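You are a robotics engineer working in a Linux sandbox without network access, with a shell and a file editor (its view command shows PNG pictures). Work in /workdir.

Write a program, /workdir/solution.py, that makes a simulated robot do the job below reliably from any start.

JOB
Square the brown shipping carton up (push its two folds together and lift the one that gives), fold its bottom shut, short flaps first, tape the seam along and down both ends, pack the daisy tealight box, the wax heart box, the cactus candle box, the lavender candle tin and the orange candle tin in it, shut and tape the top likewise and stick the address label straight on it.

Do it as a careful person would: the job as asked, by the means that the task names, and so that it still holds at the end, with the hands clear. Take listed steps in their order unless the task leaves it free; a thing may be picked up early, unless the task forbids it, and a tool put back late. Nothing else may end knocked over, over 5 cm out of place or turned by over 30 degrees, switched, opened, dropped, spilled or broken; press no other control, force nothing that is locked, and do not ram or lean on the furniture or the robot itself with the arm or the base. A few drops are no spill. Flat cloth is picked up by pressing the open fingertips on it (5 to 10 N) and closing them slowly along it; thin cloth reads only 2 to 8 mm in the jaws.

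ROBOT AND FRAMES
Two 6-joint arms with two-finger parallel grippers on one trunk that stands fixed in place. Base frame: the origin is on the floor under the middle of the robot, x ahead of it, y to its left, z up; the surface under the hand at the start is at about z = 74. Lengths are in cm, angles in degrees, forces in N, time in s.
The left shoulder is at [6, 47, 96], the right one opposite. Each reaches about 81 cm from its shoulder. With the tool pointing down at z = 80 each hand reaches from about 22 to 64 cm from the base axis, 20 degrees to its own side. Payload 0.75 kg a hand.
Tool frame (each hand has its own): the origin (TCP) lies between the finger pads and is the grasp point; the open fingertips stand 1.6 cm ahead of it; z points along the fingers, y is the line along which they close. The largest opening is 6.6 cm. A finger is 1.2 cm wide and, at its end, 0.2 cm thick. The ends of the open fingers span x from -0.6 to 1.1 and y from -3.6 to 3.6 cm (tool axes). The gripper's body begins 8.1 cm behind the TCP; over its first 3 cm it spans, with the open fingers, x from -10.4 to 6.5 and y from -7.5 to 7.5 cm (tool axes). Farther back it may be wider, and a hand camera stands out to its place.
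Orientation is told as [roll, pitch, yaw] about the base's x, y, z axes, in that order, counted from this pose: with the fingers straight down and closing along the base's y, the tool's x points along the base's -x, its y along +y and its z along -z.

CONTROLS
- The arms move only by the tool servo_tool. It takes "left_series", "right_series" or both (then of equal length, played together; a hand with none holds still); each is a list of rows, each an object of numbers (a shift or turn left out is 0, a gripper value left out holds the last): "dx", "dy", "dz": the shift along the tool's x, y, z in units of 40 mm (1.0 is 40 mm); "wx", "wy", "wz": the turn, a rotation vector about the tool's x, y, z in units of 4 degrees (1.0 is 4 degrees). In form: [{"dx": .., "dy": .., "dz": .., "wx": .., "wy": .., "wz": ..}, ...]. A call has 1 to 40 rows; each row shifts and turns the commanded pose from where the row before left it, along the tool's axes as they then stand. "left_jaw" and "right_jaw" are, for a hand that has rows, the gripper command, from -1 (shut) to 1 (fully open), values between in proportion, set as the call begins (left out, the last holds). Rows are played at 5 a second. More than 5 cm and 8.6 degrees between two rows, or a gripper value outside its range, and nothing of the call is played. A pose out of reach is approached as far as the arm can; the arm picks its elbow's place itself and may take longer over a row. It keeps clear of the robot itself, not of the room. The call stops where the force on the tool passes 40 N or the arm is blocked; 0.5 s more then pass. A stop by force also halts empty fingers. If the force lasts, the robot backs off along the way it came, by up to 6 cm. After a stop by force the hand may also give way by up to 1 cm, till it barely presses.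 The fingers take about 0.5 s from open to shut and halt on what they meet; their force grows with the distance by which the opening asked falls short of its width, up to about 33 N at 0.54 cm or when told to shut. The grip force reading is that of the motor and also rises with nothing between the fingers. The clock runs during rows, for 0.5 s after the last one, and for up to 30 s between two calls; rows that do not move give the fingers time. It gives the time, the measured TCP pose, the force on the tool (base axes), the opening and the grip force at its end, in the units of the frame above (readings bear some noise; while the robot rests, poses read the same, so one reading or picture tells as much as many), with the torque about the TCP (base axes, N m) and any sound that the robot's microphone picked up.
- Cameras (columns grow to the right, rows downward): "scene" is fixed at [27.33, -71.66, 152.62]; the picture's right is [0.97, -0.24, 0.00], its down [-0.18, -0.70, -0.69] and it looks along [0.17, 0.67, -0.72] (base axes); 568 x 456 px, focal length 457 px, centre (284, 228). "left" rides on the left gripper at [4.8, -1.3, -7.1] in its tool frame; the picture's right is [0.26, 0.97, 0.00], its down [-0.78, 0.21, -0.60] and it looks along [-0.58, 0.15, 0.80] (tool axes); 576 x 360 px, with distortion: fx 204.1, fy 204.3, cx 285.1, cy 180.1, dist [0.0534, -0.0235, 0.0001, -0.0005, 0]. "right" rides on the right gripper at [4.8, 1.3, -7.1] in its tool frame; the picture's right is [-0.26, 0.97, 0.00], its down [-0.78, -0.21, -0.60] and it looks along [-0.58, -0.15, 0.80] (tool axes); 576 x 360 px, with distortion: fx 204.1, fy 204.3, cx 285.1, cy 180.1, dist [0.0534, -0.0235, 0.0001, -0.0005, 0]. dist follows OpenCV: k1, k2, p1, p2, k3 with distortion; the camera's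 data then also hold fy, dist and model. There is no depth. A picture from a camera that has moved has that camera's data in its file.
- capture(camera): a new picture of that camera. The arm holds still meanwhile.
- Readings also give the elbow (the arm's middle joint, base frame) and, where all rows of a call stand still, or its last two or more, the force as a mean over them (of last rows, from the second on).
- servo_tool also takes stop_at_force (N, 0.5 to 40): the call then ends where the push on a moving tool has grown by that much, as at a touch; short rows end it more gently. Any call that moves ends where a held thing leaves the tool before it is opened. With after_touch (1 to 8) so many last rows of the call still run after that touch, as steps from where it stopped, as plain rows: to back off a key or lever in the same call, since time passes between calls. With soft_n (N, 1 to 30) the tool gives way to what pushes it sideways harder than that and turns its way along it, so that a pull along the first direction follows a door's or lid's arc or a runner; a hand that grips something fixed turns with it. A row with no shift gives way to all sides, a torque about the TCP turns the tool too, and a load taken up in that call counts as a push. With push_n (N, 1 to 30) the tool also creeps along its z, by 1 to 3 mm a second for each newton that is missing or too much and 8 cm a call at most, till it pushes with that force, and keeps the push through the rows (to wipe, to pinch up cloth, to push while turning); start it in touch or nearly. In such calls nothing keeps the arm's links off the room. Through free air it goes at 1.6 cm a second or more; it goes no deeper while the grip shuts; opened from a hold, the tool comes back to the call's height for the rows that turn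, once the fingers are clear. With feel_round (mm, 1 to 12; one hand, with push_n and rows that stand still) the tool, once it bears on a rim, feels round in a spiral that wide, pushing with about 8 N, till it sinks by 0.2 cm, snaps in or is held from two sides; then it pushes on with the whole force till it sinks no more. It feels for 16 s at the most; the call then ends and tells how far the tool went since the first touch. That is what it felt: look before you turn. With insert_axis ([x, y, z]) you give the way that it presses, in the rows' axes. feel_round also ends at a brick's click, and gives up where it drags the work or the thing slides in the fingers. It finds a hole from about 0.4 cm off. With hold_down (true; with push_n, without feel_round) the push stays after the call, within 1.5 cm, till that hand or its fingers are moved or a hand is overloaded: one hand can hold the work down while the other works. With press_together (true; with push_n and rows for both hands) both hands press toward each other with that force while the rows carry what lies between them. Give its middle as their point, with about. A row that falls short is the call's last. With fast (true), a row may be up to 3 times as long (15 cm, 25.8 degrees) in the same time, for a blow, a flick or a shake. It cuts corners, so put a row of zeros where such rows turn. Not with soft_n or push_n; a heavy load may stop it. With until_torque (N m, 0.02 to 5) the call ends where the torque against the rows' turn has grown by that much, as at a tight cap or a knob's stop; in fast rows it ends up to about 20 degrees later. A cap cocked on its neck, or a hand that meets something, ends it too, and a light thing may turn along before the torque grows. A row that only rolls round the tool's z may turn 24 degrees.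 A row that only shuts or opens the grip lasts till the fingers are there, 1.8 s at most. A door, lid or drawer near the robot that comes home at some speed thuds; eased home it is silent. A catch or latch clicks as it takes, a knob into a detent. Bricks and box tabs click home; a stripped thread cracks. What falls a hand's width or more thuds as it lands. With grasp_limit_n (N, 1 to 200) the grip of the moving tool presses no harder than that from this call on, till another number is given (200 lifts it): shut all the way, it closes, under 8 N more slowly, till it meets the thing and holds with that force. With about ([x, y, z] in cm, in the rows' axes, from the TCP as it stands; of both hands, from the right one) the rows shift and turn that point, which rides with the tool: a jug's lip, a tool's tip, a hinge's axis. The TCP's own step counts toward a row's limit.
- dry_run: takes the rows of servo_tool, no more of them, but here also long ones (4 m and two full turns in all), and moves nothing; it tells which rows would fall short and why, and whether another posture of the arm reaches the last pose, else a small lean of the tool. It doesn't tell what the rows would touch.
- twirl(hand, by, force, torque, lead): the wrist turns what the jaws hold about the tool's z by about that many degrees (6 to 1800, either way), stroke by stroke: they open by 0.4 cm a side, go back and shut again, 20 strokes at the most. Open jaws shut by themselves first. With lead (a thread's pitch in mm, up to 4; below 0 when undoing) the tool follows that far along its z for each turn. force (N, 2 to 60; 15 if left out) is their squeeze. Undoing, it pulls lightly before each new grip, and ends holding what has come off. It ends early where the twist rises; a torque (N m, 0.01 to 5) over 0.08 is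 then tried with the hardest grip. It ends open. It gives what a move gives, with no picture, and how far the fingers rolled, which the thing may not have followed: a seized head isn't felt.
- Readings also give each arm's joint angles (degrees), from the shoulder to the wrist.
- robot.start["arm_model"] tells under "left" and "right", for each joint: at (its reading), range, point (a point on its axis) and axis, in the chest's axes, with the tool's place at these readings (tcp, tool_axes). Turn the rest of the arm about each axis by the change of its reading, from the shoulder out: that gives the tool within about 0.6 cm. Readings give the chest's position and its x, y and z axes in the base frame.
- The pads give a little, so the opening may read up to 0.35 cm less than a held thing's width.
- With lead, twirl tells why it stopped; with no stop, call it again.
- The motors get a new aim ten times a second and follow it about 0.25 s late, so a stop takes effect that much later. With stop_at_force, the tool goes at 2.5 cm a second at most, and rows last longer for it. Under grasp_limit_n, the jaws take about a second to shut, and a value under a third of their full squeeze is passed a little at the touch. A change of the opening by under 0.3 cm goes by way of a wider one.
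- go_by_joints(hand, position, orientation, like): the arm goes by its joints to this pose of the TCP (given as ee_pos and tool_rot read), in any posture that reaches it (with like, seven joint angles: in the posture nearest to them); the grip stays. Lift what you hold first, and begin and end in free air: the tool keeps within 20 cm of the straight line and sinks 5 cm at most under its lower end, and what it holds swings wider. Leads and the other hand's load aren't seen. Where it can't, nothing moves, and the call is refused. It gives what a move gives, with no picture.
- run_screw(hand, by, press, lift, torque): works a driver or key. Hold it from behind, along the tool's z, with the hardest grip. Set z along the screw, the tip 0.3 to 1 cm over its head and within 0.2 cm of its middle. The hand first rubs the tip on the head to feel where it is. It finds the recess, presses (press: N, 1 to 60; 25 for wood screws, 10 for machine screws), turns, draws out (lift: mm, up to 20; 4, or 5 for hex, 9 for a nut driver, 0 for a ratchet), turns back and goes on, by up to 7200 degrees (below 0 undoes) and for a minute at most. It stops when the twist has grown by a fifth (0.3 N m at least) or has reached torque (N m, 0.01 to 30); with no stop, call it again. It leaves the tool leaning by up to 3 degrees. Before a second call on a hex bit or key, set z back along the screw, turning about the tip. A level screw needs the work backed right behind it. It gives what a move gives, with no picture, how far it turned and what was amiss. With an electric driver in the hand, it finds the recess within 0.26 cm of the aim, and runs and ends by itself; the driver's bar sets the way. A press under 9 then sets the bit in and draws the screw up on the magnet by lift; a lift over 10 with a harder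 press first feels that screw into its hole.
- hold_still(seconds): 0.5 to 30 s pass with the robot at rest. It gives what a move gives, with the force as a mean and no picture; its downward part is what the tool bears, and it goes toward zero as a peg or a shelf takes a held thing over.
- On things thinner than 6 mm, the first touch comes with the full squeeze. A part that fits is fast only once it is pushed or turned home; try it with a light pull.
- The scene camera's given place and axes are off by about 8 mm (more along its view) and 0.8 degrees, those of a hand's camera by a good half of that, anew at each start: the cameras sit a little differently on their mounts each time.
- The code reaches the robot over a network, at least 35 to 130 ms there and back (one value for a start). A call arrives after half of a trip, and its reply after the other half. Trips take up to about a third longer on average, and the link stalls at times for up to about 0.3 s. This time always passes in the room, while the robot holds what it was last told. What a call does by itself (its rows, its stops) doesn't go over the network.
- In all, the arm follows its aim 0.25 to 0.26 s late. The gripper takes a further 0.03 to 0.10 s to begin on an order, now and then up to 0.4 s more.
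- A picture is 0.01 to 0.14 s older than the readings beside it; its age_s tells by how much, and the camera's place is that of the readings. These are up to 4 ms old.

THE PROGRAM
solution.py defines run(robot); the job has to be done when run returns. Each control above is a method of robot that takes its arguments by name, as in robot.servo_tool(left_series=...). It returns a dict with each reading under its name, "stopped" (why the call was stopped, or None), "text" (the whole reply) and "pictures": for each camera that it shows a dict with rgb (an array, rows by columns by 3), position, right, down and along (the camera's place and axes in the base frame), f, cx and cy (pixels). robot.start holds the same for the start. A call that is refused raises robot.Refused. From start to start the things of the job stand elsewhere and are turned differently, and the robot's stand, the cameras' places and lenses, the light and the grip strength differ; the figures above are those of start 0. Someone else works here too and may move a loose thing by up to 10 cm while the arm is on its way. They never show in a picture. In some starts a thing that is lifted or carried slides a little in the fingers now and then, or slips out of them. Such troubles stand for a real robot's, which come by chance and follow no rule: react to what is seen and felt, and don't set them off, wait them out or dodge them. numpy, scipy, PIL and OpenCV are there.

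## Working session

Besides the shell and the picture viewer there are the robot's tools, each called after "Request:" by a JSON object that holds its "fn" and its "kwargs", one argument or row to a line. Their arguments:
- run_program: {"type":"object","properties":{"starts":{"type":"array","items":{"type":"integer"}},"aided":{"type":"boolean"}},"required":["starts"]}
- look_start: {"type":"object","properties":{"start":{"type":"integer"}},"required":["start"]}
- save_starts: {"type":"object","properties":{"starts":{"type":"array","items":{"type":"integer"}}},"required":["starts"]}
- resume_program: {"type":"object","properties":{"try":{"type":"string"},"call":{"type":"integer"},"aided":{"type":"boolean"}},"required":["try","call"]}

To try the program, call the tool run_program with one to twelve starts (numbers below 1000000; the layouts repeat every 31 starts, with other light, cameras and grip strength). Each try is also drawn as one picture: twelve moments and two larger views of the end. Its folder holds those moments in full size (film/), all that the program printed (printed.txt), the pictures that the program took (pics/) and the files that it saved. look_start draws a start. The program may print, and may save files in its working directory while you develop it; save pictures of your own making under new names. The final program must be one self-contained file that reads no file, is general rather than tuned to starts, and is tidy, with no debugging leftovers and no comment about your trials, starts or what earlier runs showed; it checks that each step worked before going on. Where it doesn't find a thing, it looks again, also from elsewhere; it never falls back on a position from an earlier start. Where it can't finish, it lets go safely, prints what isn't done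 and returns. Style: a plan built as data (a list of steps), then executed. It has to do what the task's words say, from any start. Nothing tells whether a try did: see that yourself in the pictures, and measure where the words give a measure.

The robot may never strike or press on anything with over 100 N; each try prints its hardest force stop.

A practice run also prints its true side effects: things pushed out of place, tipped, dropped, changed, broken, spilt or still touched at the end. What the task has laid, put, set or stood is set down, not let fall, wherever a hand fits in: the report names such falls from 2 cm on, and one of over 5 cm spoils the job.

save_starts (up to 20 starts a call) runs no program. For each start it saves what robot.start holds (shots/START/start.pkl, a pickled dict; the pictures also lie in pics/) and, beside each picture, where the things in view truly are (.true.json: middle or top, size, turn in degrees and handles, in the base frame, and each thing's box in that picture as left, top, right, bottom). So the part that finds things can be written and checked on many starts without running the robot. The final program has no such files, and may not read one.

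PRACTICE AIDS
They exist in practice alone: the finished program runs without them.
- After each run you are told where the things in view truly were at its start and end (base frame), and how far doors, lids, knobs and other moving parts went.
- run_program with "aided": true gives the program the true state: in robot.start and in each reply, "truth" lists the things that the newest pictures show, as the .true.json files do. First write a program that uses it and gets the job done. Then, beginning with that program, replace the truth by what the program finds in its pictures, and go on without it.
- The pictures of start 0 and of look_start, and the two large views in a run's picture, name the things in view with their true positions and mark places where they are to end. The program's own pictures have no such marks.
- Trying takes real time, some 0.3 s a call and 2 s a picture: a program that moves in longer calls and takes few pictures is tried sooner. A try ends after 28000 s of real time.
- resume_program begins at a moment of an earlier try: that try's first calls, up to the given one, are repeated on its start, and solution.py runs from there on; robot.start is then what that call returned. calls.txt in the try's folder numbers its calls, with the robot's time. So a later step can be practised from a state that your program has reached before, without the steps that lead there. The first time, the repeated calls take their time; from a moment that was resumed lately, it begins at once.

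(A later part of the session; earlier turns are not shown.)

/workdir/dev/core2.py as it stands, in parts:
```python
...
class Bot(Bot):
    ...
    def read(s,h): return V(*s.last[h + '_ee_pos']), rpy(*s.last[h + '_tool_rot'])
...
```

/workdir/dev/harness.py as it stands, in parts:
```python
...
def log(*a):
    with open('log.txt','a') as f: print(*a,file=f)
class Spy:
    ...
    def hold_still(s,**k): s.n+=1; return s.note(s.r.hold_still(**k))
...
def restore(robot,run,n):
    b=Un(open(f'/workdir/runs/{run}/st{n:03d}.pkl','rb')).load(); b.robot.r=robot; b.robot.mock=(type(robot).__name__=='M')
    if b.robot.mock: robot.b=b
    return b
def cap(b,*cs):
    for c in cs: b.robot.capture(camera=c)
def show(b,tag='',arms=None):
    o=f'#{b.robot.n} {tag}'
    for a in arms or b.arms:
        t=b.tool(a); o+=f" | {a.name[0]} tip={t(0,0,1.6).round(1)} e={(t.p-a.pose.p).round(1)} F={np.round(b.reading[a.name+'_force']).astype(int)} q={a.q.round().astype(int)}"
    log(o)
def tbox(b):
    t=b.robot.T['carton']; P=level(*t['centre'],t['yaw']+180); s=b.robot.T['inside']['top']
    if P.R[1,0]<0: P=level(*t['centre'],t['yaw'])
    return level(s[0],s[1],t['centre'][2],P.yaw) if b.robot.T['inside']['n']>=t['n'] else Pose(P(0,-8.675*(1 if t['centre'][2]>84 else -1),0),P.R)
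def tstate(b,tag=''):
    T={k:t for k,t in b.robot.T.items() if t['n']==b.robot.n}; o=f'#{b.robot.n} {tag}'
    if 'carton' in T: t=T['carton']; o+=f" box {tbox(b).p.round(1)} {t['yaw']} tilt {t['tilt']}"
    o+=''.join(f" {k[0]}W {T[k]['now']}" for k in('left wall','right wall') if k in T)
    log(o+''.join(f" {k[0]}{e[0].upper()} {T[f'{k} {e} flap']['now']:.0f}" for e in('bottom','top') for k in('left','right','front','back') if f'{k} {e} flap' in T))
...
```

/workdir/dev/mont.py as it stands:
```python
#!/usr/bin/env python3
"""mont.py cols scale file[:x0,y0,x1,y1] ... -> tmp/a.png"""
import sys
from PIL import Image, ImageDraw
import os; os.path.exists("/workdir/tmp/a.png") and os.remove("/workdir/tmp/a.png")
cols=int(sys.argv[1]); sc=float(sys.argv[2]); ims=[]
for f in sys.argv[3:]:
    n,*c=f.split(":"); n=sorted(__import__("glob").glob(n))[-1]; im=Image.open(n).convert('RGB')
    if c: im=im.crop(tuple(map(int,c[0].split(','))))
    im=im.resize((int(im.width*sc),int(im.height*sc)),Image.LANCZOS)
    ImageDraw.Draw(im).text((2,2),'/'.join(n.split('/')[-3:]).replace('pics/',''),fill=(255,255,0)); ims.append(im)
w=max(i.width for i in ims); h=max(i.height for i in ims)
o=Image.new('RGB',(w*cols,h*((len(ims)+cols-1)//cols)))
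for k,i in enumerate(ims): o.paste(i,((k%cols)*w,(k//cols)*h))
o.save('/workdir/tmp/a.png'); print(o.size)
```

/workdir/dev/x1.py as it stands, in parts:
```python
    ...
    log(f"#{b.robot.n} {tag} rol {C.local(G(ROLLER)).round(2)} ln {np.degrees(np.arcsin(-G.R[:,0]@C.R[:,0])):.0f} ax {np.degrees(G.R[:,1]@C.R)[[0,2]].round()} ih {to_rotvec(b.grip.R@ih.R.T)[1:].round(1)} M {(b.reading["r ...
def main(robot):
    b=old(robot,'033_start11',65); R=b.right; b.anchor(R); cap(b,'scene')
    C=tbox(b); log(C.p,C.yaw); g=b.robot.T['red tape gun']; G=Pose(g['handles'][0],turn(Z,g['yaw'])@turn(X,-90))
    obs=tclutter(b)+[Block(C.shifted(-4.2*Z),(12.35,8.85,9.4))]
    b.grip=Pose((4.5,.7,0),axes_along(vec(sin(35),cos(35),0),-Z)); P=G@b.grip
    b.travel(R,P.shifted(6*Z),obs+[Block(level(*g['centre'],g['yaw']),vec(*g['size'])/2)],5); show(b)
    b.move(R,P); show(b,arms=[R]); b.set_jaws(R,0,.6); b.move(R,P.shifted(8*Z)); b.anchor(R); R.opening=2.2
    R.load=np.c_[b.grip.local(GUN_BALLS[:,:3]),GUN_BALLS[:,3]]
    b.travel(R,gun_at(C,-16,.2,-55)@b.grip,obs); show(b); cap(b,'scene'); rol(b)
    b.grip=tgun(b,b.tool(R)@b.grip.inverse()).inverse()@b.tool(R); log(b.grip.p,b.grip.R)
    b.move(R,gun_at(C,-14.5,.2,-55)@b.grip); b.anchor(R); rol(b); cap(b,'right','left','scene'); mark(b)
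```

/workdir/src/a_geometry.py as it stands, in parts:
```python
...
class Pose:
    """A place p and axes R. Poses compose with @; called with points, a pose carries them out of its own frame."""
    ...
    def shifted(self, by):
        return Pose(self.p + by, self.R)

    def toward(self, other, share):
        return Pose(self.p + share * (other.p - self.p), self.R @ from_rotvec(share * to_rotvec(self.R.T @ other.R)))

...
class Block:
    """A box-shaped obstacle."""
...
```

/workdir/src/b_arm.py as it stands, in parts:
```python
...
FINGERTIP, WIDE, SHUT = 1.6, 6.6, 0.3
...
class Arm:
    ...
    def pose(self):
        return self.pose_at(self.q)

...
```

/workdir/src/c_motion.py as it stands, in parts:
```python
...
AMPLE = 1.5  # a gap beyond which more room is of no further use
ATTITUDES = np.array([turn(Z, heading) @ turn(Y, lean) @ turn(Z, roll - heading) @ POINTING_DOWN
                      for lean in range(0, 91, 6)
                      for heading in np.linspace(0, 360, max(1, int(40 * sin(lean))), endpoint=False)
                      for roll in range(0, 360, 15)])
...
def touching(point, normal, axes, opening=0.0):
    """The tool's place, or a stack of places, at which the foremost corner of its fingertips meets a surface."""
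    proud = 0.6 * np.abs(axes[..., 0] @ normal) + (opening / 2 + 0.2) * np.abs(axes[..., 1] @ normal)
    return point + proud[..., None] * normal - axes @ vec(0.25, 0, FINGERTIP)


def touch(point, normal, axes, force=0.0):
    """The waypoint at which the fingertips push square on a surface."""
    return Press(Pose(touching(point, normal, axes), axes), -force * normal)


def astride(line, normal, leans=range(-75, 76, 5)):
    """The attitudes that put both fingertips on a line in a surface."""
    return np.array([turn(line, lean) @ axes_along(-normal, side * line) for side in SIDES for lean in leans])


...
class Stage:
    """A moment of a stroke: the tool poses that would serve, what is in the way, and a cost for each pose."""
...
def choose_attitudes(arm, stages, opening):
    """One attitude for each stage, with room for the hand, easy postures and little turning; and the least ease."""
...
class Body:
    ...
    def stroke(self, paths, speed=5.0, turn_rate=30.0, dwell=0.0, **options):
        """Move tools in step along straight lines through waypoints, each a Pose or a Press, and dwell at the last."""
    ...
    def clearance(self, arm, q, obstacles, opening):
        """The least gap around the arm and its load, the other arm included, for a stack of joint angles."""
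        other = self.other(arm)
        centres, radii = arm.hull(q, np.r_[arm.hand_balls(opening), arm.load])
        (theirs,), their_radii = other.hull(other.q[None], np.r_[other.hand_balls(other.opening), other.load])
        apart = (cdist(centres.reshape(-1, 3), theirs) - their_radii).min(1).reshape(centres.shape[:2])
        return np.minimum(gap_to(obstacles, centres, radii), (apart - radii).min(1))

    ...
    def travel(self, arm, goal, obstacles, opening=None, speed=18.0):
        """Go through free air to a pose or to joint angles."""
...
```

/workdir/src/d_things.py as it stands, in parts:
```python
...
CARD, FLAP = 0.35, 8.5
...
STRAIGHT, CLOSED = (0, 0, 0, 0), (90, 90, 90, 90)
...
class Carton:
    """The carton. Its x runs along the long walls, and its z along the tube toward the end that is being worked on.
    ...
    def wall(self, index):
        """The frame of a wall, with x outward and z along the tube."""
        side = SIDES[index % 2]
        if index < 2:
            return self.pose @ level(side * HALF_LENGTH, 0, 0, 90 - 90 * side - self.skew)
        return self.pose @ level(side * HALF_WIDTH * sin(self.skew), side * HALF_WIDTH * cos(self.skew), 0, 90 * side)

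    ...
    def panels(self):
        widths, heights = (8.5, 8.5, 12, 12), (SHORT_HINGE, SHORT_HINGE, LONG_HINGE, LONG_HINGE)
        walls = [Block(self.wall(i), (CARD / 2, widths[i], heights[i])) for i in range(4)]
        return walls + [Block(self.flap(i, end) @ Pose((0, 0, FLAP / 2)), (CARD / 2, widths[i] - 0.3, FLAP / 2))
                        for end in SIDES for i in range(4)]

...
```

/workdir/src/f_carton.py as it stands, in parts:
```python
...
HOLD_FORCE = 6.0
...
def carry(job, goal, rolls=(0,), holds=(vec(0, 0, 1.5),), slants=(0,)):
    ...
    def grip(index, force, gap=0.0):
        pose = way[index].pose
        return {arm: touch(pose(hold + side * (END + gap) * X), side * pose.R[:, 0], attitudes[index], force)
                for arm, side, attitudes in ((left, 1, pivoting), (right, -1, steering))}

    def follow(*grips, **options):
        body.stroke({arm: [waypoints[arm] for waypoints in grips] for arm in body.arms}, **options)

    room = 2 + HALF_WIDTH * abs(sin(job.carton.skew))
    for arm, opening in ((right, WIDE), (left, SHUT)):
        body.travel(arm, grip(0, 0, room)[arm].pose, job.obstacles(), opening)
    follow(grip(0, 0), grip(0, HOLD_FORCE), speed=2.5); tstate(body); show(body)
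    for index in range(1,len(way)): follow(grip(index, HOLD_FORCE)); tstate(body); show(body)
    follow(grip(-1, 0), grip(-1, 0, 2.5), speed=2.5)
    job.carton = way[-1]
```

```bash
cd /workdir && dev/lg | sed 's/ F=[^|]*//g' | grep -v plan; python3 dev/mont.py 4 .6 $(dev/last)film/0[4-9]*.png $(dev/last)film/1*.png
```

```text
pivot 1.5
#123 box [41.7 -14.4 87.7] -49.0 tilt 90 lW 90.3 rW 90.2 lB 90 fB 90 bB 90 lT -0 rT -0
#123 | l tip=[33.4 -5.1 86.] e=[0.1 -0. -0.2]| r tip=[50. -23.8 86.6] e=[-0.1 0.1 0.4]
#124 box [41.8 -14.1 89.5] -50.0 tilt 90 lW 90.3 rW 90.2 lB 90 fB 90 bB 90 lT -0 rT -0
#124 | l tip=[33.5 -5. 88.6] e=[0.2 -0. -0.]| r tip=[50.1 -23.8 89.2] e=[0. 0.1 0.4]
#125 box [42.7 -14.1 93.3] -53.0 tilt 105 lW 90.3 rW 90.2 lB 90 fB 90 bB 90 lT -0 rT -0
#125 | l tip=[34. -5.2 90.6] e=[0.1 -0.1 0.1]| r tip=[49.2 -25.2 90.7] e=[-0. 0. 0.1]
#126 box [43.8 -14.3 96.2] -57.0 tilt 121 lW 90.3 rW 90.2 lB 90 fB 90 bB 90 lT -0 rT -0
#126 | l tip=[34.8 -5.3 91.9] e=[0.1 -0. 0.4]| r tip=[48.3 -26.4 91.4] e=[-0. 0.1 -0.2]
#127 box [44.6 -14.6 97.4] -60.0 tilt 136 lW 90.3 rW 90.2 lB 90 fB 90 bB 90 lT -0 rT -0
#127 | l tip=[35.4 -5.6 91.2] e=[-0. -0.1 -0.2]| r tip=[47.3 -27.7 91.2] e=[-0.1 0. -0.2]
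#128 box [45.3 -15.3 97.5] -64.0 tilt 151 lW 90.3 rW 90.2 lB 90 fB 90 bB 90 lT -0 rT -0
#128 | l tip=[36.1 -5.9 90.1] e=[-0.1 -0. -0.2]| r tip=[46.4 -28.7 90.1] e=[-0.1 0.1 -0.3]
#129 box [47.7 -15.1 96.1] -68.0 tilt 166 lW 90.3 rW 90.2 lB 90 fB 90 bB 90 lT -0 rT -0 fT 1
#129 | l tip=[37.1 -6.2 88.] e=[0.1 0. -0.2]| r tip=[45.4 -29.9 88.] e=[-0.1 0.1 -0.3]
#130 box [49.8 -15.6 95.7] -71.0 tilt 178 lW 90.3 rW 90.2 lB 90 fB 90 bB 90 lT -0 rT -0 fT 1
#130 | l tip=[37.8 -6.8 87.4] e=[-0.1 -0. -0.1]| r tip=[44.5 -30.9 87.6] e=[0.1 0.1 0.1]
#131 box [51.9 -15. 95.3] -71.0 tilt 164 lW 90.3 rW 90.3 lB 90 fB 90 bB 90 lT -0 rT -0 fT 1
#131 | l tip=[38. -6.7 87.4] e=[0.1 0.1 -0.2]| r tip=[44.4 -30.9 87.6] e=[-0. 0. 0.1]
#132 box [54.4 -14.8 94.3] -73.0 tilt 150 lW 90.3 rW 90.3 lB 90 fB 90 bB 90 lT -0 rT -0 fT 1
#132 | l tip=[38.1 -6.6 87.4] e=[0.2 0.1 -0.2]| r tip=[44.4 -31. 87.5] e=[0. -0. 0.2]
#133 box [56.4 -14.8 92.5] -75.0 tilt 135 lW 90.3 rW 90.3 lB 90 fB 90 bB 90 lT -0 rT -0 fT 1
#133 | l tip=[38.1 -6.7 87.5] e=[0.2 0.1 -0.]| r tip=[44.5 -31.1 87.4] e=[0. 0. 0.1]
#134 box [57.9 -14.9 89.7] -77.0 tilt 120 lW 90.3 rW 90.3 lB 90 fB 90 bB 90 lT -0 rT -0 fT 1
#134 | l tip=[38.3 -6.6 86.6] e=[0.3 0.1 -0.1]| r tip=[44.3 -31.2 86.8] e=[-0.1 0. 0.3]
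#135 box [58.2 -14.5 85.8] -76.0 tilt 104 lW 90.3 rW 90.3 lB 90 fB 90 bB 90 lT -0 rT -0 fT 1
#135 | l tip=[38.2 -6.5 84.9] e=[0.3 0.2 -0.4]| r tip=[44.2 -31.2 85.4] e=[-0.2 0.1 0.3]
#136 box [41.3 -18.7 81.6] -76.0 tilt 90 lW 90.3 rW 90.3 lB 90 fB 90 bB 90 lT -0 rT -0 fT 1
#136 | l tip=[38.1 -6.5 83.1] e=[0.2 0.2 -0.2]| r tip=[44.3 -31.4 83.5] e=[-0.1 0.1 0.4]
#137 box [41.3 -18.8 79.2] -75.0 tilt 90 lW 90.3 rW 90.3 lB 90 fB 90 bB 90 lT -0 rT -0 bT 1
#137 | l tip=[38.1 -6.7 80.7] e=[0.1 0.1 -0.1]| r tip=[44.2 -31.6 80.7] e=[-0.2 -0.1 0.1]
#139 box [41.3 -18.8 79.2] -75.0 tilt 90 lW 90.3 rW 90.3 rB 90 fB 90 bB 90 lT -0 rT -0
== mark 139 t=296.2
wall 35 cpu 8
(1536, 480)
```

View /workdir/tmp/a.png

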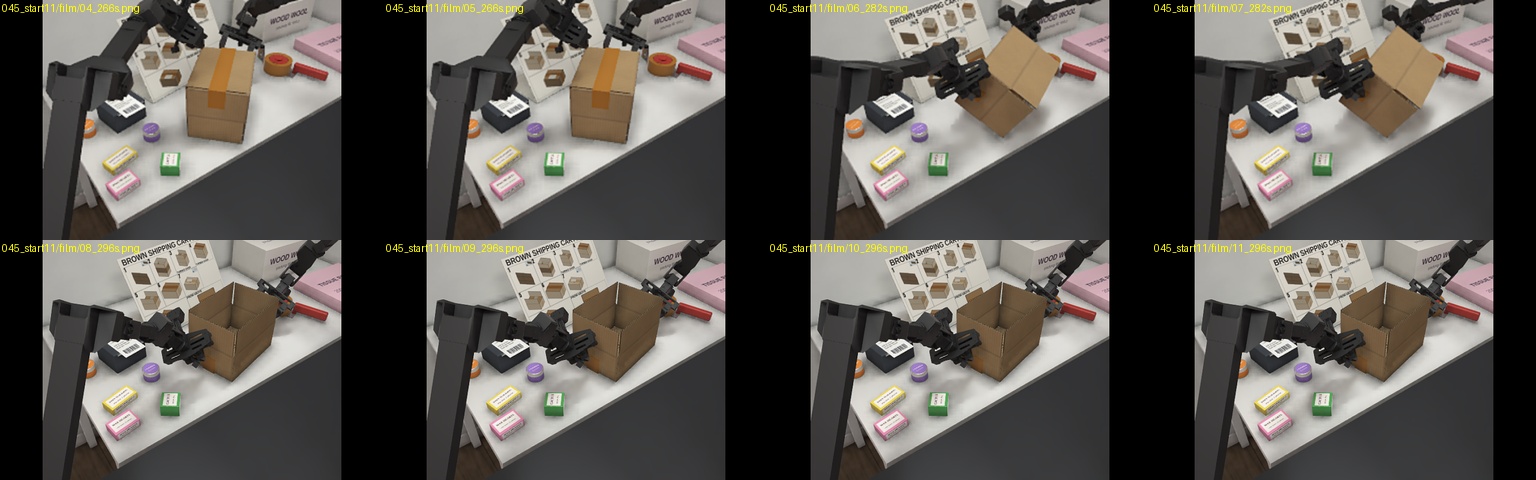

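```bash
cd /workdir; python3 - <<'E'
s=open('src/f_carton.py').read()
s=s.replace("; tstate(body); show(body)\n    for index in range(1,len(way)): follow(grip(index, HOLD_FORCE)); tstate(body); show(body)\n","\n    follow(*(grip(index, HOLD_FORCE) for index in range(1, len(way))), speed=7)\n")
s+='''class FlapPair:
    """Two opposite flaps, pushed by both hands at once so that the light carton stays where it is."""

    def __init__(self, job, hands, course, along=0.0):
        """hands: for each arm, (flap, opening). course: the flaps' angles with the distances from the crease."""
        self.job, self.hands, self.along = job, hands, along
        self.angles, self.radii = np.array(course, float).T
        self.way = np.sign(self.angles[-1] - self.angles[0])
        self.attitudes, self.ease = {}, AMPLE
        for arm, (flap, opening) in hands.items():
            between = Block(Pose(job.carton.pose(0, 0, 30), job.carton.wall(flap).R), (0, 22, 22))
            stages = []
            for angle in self.angles:
                point, normal = self.spot(flap, angle)
                crease = job.carton.wall(flap).R[:, 1]
                options = ATTITUDES if opening == SHUT else astride(crease, Z, range(-90, 91, 5))
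                obstacles = job.obstacles(without="carton") + self.carton_at(angle).panels() + [between]
                stages.append(Stage(touching(point, normal, options), options, obstacles))
            self.attitudes[arm], ease = choose_attitudes(arm, stages, opening)
            self.ease = min(self.ease, ease)

    def carton_at(self, angle, **changes):
        moved = [flap for flap, _ in self.hands.values()]
        carton = self.job.carton
        return replace(carton, upper=tuple(angle if i in moved else carton.upper[i] for i in range(4)), **changes)

    def spot(self, flap, angle, **changes):
        """Where a hand pushes on a flap, and the normal there."""
        frame = self.carton_at(angle, **changes).flap(flap)
        radius = np.interp(self.way * angle, self.way * self.angles, self.radii)
        point = frame(self.way * CARD / 2, 0, radius) + self.along * self.job.carton.pose.R[:, 0]
        return point, self.way * frame.R[:, 0]

    def waypoint(self, arm, angle, force=0.0, gap=0.0, **changes):
        point, normal = self.spot(self.hands[arm][0], angle, **changes)
        mark = np.interp(self.way * angle, self.way * self.angles, np.arange(len(self.angles)))
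        before, after = (Pose(R=self.attitudes[arm][int(index)]) for index in (np.floor(mark), np.ceil(mark)))
        return touch(point + gap * normal, normal, before.toward(after, mark % 1).R, force)

    def approach(self, gap=2.5):
        for arm, (_, opening) in self.hands.items():
            self.job.body.travel(arm, self.waypoint(arm, self.angles[0], gap=gap).pose, self.job.obstacles(), opening)

    def push(self, angles, force=0.0, **options):
        paths = {arm: [self.waypoint(arm, angle, force) for angle in angles] for arm in self.hands}
        self.job.body.stroke(paths, **options)


'''
open('src/f_carton.py','w').write(s)
s=open('dev/x3.py').read(); open('dev/x4.py','w').write(s[:s.index('def main')])
E
cat > dev/x3.py <<'E'
def main(robot):
    b=restore(robot,'045_start11',139); j=b.j; j.carton=Carton(tbox(b),0,STRAIGHT,CLOSED); L,R=b.arms
    for k,(hs,al) in enumerate((([{L:(2,SHUT),R:(3,SHUT)},{L:(3,SHUT),R:(2,SHUT)}],(0,4,7)),([{L:(0,SHUT),R:(1,SHUT)}],(0,)))):
        P=[FlapPair(j,h,[(a,6.5) for a in(0,-30,-60,-90)],x) for h in hs for x in al]; log([round(p.ease,2) for p in P]); p=max(P,key=lambda p:p.ease)
        p.approach(1.5); show(b); log(b.clearance(R,R.q[None],[],SHUT)); cap(b,'scene')
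        for a in(0,-30,-60): p.push([a,a-15,a-30],speed=4); tstate(b,a-30)
        show(b); cap(b,'scene'); b.robot.hold_still(seconds=4); tstate(b)
        b.stroke({a:[a.pose.shifted(9*Z)] for a in b.arms}); cap(b,'scene'); tstate(b); j.carton=p.carton_at(-50); mark(b)
E
N=40 dev/b x4.py x3.py | grep -v box| sed 's/e=[^q]*//g'
```

```text
[np.float64(-1.09), np.float64(-0.74), np.float64(-0.78), np.float64(-1.98), np.float64(0.5), np.float64(0.95)]
#142  | l tip=[ 45.9 -10.3  90.7] q=[50 49 49 19 43 86] | r tip=[ 33.1 -13.7  90.8] q=[  54   27   80   -7   84 -125]
[2.14]
#144 -30
#145 -60
#146 -90
#146  | l tip=[54.4 -8.  84.7] q=[40 61 48 64 33 41] | r tip=[ 24.6 -16.   84.5] q=[  61   20  103   -6   67 -116]
#148 
#150 
== mark 150  t=322.7
[np.float64(1.2)]
#152  | l tip=[38.9 -8.8 90.4] q=[52 37 76 45 31 35] | r tip=[ 44.1 -28.6  90.4] q=[ 29  36  66  -7 100  74]
[13.59]
#154 -30
#155 -60
#156 -90
#156  | l tip=[36.7 -0.8 84.2] q=[48 33 90 40 34 34] | r tip=[ 46.3 -37.1  84.2] q=[ 19  38  76 -10  88  67]
#158 
#160 
== mark 160  t=343.1
wall 24 cpu 26
```

```bash
cd /workdir && ls && ls src dev && wc -l src/*.py dev/*.py
```

```text
dev
pics
runs
shots
solution.py
src
start0
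tmp
dev:
b
cal1.py
cal2.py
cal3.py
camu.py
core.py
core2.py
e1.py
e10.py
e11.py
e12.py
e13.py
e2.py
e3.py
e4.py
e5.py
e6.py
e7.py
e8.py
e9.py
gunrec.py
harness.py
last
lg
lib0.py
mk
mock.py
mock2.py
mont.py
steps.py
x1.py
x2.py
x3.py
x4.py

src:
a_geometry.py
b_arm.py
c_motion.py
d_things.py
f_carton.py
  122 src/a_geometry.py
  120 src/b_arm.py
  228 src/c_motion.py
   52 src/d_things.py
  112 src/f_carton.py
   62 dev/cal1.py
   27 dev/cal2.py
   16 dev/cal3.py
   41 dev/camu.py
  146 dev/core.py
  162 dev/core2.py
   25 dev/e1.py
   15 dev/e10.py
    7 dev/e11.py
   13 dev/e12.py
   33 dev/e13.py
   29 dev/e2.py
   28 dev/e3.py
   35 dev/e4.py
   19 dev/e5.py
   22 dev/e6.py
   15 dev/e7.py
   17 dev/e8.py
    6 dev/e9.py
   11 dev/gunrec.py
   59 dev/harness.py
   67 dev/lib0.py
   15 dev/mock.py
   12 dev/mock2.py
   15 dev/mont.py
   26 dev/steps.py
   25 dev/x1.py
   10 dev/x2.py
    8 dev/x3.py
    5 dev/x4.py
 1605 total
```

```bash
cd /workdir && cat src/a_geometry.py src/b_arm.py
```

```text
"""Erect a flat shipping carton, tape its bottom, pack five goods, tape the top and stick the label on.

Lengths are in cm, angles in degrees, forces in N and torques in N m. PLAN, at the end of the file, lists the steps.
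"""
import itertools
from dataclasses import dataclass, field, replace

import cv2
import numpy as np
from scipy.optimize import least_squares
from scipy.spatial.distance import cdist
from scipy.spatial.transform import Rotation


class Trouble(Exception):
    """A step did not work out."""


# ---------------------------------------------------------------------------------------------------------------------
# Geometry
# ---------------------------------------------------------------------------------------------------------------------

X, Y, Z = np.eye(3)
SIDES = (1, -1)
TABLE = 74.0


def vec(*values):
    return np.array(values, float)


def unit(a):
    return a / np.linalg.norm(a, axis=-1, keepdims=True)


def sin(degrees):
    return np.sin(np.radians(degrees))


def cos(degrees):
    return np.cos(np.radians(degrees))


def atan2(y, x):
    return np.degrees(np.arctan2(y, x))


def wrap(degrees, period=360):
    return (degrees + period / 2) % period - period / 2


def turn(axis, degrees):
    """The rotation about an axis; a stack of rotations for an array of angles."""
    skew = np.cross(np.eye(3), unit(axis))
    angle = np.asarray(degrees, float)[..., None, None]
    return np.eye(3) + sin(angle) * skew + (1 - cos(angle)) * (skew @ skew)


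def from_rotvec(degrees):
    return Rotation.from_rotvec(np.radians(degrees)).as_matrix()


def to_rotvec(axes):
    return np.degrees(Rotation.from_matrix(axes).as_rotvec())


def angle_between(a, b):
    """The angle of the turn between two sets of axes, or stacks of them."""
    return np.degrees(np.arccos(np.clip(((a * b).sum((-1, -2)) - 1) / 2, -1, 1)))


def axes_along(z, y):
    """Axes with the given z and a y as near as can be to the given one."""
    z = unit(z)
    y = unit(y - z * (z @ y))
    return np.c_[np.cross(y, z), y, z]


class Pose:
    """A place p and axes R. Poses compose with @; called with points, a pose carries them out of its own frame."""

    def __init__(self, p=(0, 0, 0), R=np.eye(3)):
        self.p, self.R = np.array(p, float), np.array(R, float)

    def __matmul__(self, other):
        return Pose(self(other.p), self.R @ other.R)

    def __call__(self, *points):
        return self.p + np.asarray(points[0] if len(points) == 1 else points, float) @ self.R.T

    def local(self, points):
        return (points - self.p) @ self.R

    def inverse(self):
        return Pose(-self.p @ self.R, self.R.T)

    def shifted(self, by):
        return Pose(self.p + by, self.R)

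    def toward(self, other, share):
        return Pose(self.p + share * (other.p - self.p), self.R @ from_rotvec(share * to_rotvec(self.R.T @ other.R)))

    @property
    def yaw(self):
        return atan2(self.R[1, 0], self.R[0, 0])


def level(x, y, z, yaw):
    return Pose((x, y, z), turn(Z, yaw))


@dataclass
class Block:
    """A box-shaped obstacle."""
    pose: Pose
    half: tuple

    def distance(self, points):
        beyond = np.abs(self.pose.local(points)) - self.half
        return np.linalg.norm(np.maximum(beyond, 0), axis=-1) + np.minimum(beyond.max(-1), 0)


# ---------------------------------------------------------------------------------------------------------------------
# The arms: kinematics, hull, softness
# ---------------------------------------------------------------------------------------------------------------------

UPPER_ARM, FOREARM, HAND, ELBOW_KINK = 30.59, 30.0, 20.0, 11.3
REACH = 59.8
JOINT_LOW, JOINT_HIGH = vec(-80, -60, 20, -168, -100, -168), vec(120, 69, 172, 168, 122, 168)
STIFFNESS = vec(2.0, 2.7, 4.5, 1.3, 1.0, 0.3)  # N m per degree
FINGERTIP, WIDE, SHUT = 1.6, 6.6, 0.3
POINTING_DOWN = np.diag([-1.0, 1.0, -1.0])


def fingertip_at(point, axes, x=0.25, y=0.0):
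    """The tool pose that puts a place on the line of the fingertips at a point."""
    return Pose(point - axes @ vec(x, y, FINGERTIP), axes)


class Arm:
    """One arm. Joint angles and poses are true ones: readings plus the errors that calibration has found."""

    def __init__(self, name):
        self.name = name
        self.sign = 1 if name == "right" else -1
        self.zero_error = np.zeros(6)
        self.base_error = np.zeros(3)
        self.q = np.zeros(6)          # where the joints are meant to be
        self.give = np.zeros(6)       # how far beyond that they are commanded, in order to press
        self.rubbing = np.zeros(6)    # which way each joint's friction is loaded, from -1 to 1
        self.command = Pose()         # the pose that the robot was last told, in its own reckoning
        self.opening = WIDE
        self.load = np.zeros((0, 4))  # balls (x, y, z, radius) that cover the held thing, in the tool frame

    @property
    def shoulder(self):
        return vec(6, -47 * self.sign, 96) + self.base_error

    def links(self, q):
        """Elbow, wrist and tool axes for joint angles, or for a stack of them."""
        waist = turn(Z, self.sign * q[..., 0])
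        elbow = self.shoulder + UPPER_ARM * (waist @ turn(Y, q[..., 1] + ELBOW_KINK))[..., 2]
        forearm = waist @ turn(Y, q[..., 1] + q[..., 2])
        tool = forearm @ turn(Z, self.sign * q[..., 3]) @ turn(Y, q[..., 4]) @ turn(Z, self.sign * q[..., 5])
        return elbow, elbow + FOREARM * forearm[..., 2], tool

    def pose_at(self, q):
        _, wrist, tool = self.links(q)
        return Pose(wrist + HAND * tool[:, 2], tool)

    @property
    def pose(self):
        return self.pose_at(self.q)

    def solve(self, p, R):
        """Joint angles, with the wrist bent downward, and the shoulder-to-wrist distance for stacks of tool poses."""
        wrist = p - HAND * R[..., 2] - self.shoulder
        stretch = np.linalg.norm(wrist, axis=-1)
        heading = atan2(wrist[..., 1], wrist[..., 0])
        bend = np.degrees(np.arccos(np.clip(
            (stretch ** 2 - UPPER_ARM ** 2 - FOREARM ** 2) / (2 * UPPER_ARM * FOREARM), -1, 1)))
        lean = (atan2(np.hypot(wrist[..., 0], wrist[..., 1]), wrist[..., 2])
                - atan2(FOREARM * sin(bend), UPPER_ARM + FOREARM * cos(bend)))
        rest = np.swapaxes(turn(Z, heading) @ turn(Y, lean + bend), -1, -2) @ R
        return np.stack([self.sign * heading, lean - ELBOW_KINK, bend + ELBOW_KINK,
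                         self.sign * atan2(rest[..., 1, 2], rest[..., 0, 2]),
                         np.degrees(np.arccos(np.clip(rest[..., 2, 2], -1, 1))),
                         self.sign * atan2(rest[..., 2, 1], -rest[..., 2, 0])], -1), stretch

    def joints_for(self, pose, like=None):
        """Joint angles for a pose; with like, in that one of the wrist's two postures which is nearer to these."""
        q, stretch = self.solve(pose.p, pose.R)
        if like is not None:
            flipped = vec(*q[:3], wrap(q[3] + 180), -q[4], wrap(q[5] + 180))
            q = min(q, flipped, key=lambda option: np.abs(option - like).sum())
        if stretch > REACH or (q < JOINT_LOW).any() or (q > JOINT_HIGH).any():
            raise Trouble(f"the {self.name} arm does not reach {pose.p.round(1)} (joints {q.round()})")
        return q

    @staticmethod
    def comfort(q, stretch):
        """How far postures are from the arm's limits and from a straight wrist, on the scale of a clearance."""
        wrist_limit = np.where(np.abs(q[..., 5]) > 125, 100, 120)
        return np.min([(REACH - 0.3 - stretch) * 0.7, (68 - q[..., 1]) / 3, (150 - np.abs(q[..., 3])) / 8,
                       (q[..., 4] - 10) / 8, (wrist_limit - q[..., 4]) / 5, (165 - np.abs(q[..., 5])) / 8], 0)

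    def give_for(self, q, force, moment):
        """How far beyond q the joints must be commanded for the tool to exert a force and a moment."""
        _, wrist, tool = self.links(q + np.r_[np.zeros((1, 6)), np.eye(6) * 0.01])
        places = (wrist + HAND * tool[..., 2]) / 100
        work = (places[1:] - places[0]) @ force + np.radians(to_rotvec(tool[1:] @ tool[0].T)) @ moment
        return work / np.radians(0.01) / STIFFNESS

    def command_for(self, q):
        """The pose to tell the robot so that the joints, which sag and stick, come to rest at q."""
        elbow, wrist, tool = self.links(q)
        outward = turn(Z, self.sign * q[0])[:, 0]
        weight = (0.079 * (elbow - self.shoulder) + 0.113 * (wrist - self.shoulder) + 0.74 * tool[:, 2]) @ outward
        friction = vec(0.12, 0.65 + 0.11 * abs(weight), 0.5, 0.25, 0.3, 0.3)
        sag = vec(0, -0.2 * weight, 0.1, 0, -0.15, 0)
        return self.pose_at(q - self.zero_error + sag + friction * self.rubbing).shifted(-self.base_error)

    def hand_balls(self, opening):
        """Balls (x, y, z, radius) that cover the hand, in the tool frame."""
        finger = [(0.25, 0.2, 0.9, 0.7), (0.2, 0.5, -1.3, 1.0), (0.1, 0.9, -3.5, 1.5), (-1.2, 1.3, -6, 1.5),
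                  (1.2, 1.3, -6, 1.5)]
        fingers = [(x, side * (opening / 2 + y), z, radius) for x, y, z, radius in finger for side in SIDES]
        rail = [(x, y, -9.3, 1.7) for x in (-2, 2) for y in (-6, -3, 0, 3, 6)]
        bracket = [(x, y, z, 1.8) for x, z in ((-8, -12.2), (-10.2, -11.3)) for y in (-1.2, 1.2)]
        rest = [(-5, 0, -12.3, 2.4), (4.9, 1.3 * self.sign, -8.4, 1.8), (0, 0, -13, 3.2), (0, 0, -17, 3.4),
                (0, 0, -20, 3.6)]
        return np.array(fingers + rail + bracket + rest)

    def hull(self, q, balls):
        """Centres and radii of balls that cover the hand and the arm, for a stack of joint angles."""
        elbow, wrist, tool = self.links(q)
        hand = wrist[:, None] + (balls[:, :3] + HAND * Z) @ np.swapaxes(tool, 1, 2)
        shares = np.linspace(0, 1, 7)[1:, None]
        forearm = wrist[:, None] + (elbow - wrist)[:, None] * shares
        return np.concatenate([hand, forearm], 1), np.r_[balls[:, 3], 3, 3, 3, 3.5, 4, 5]
```

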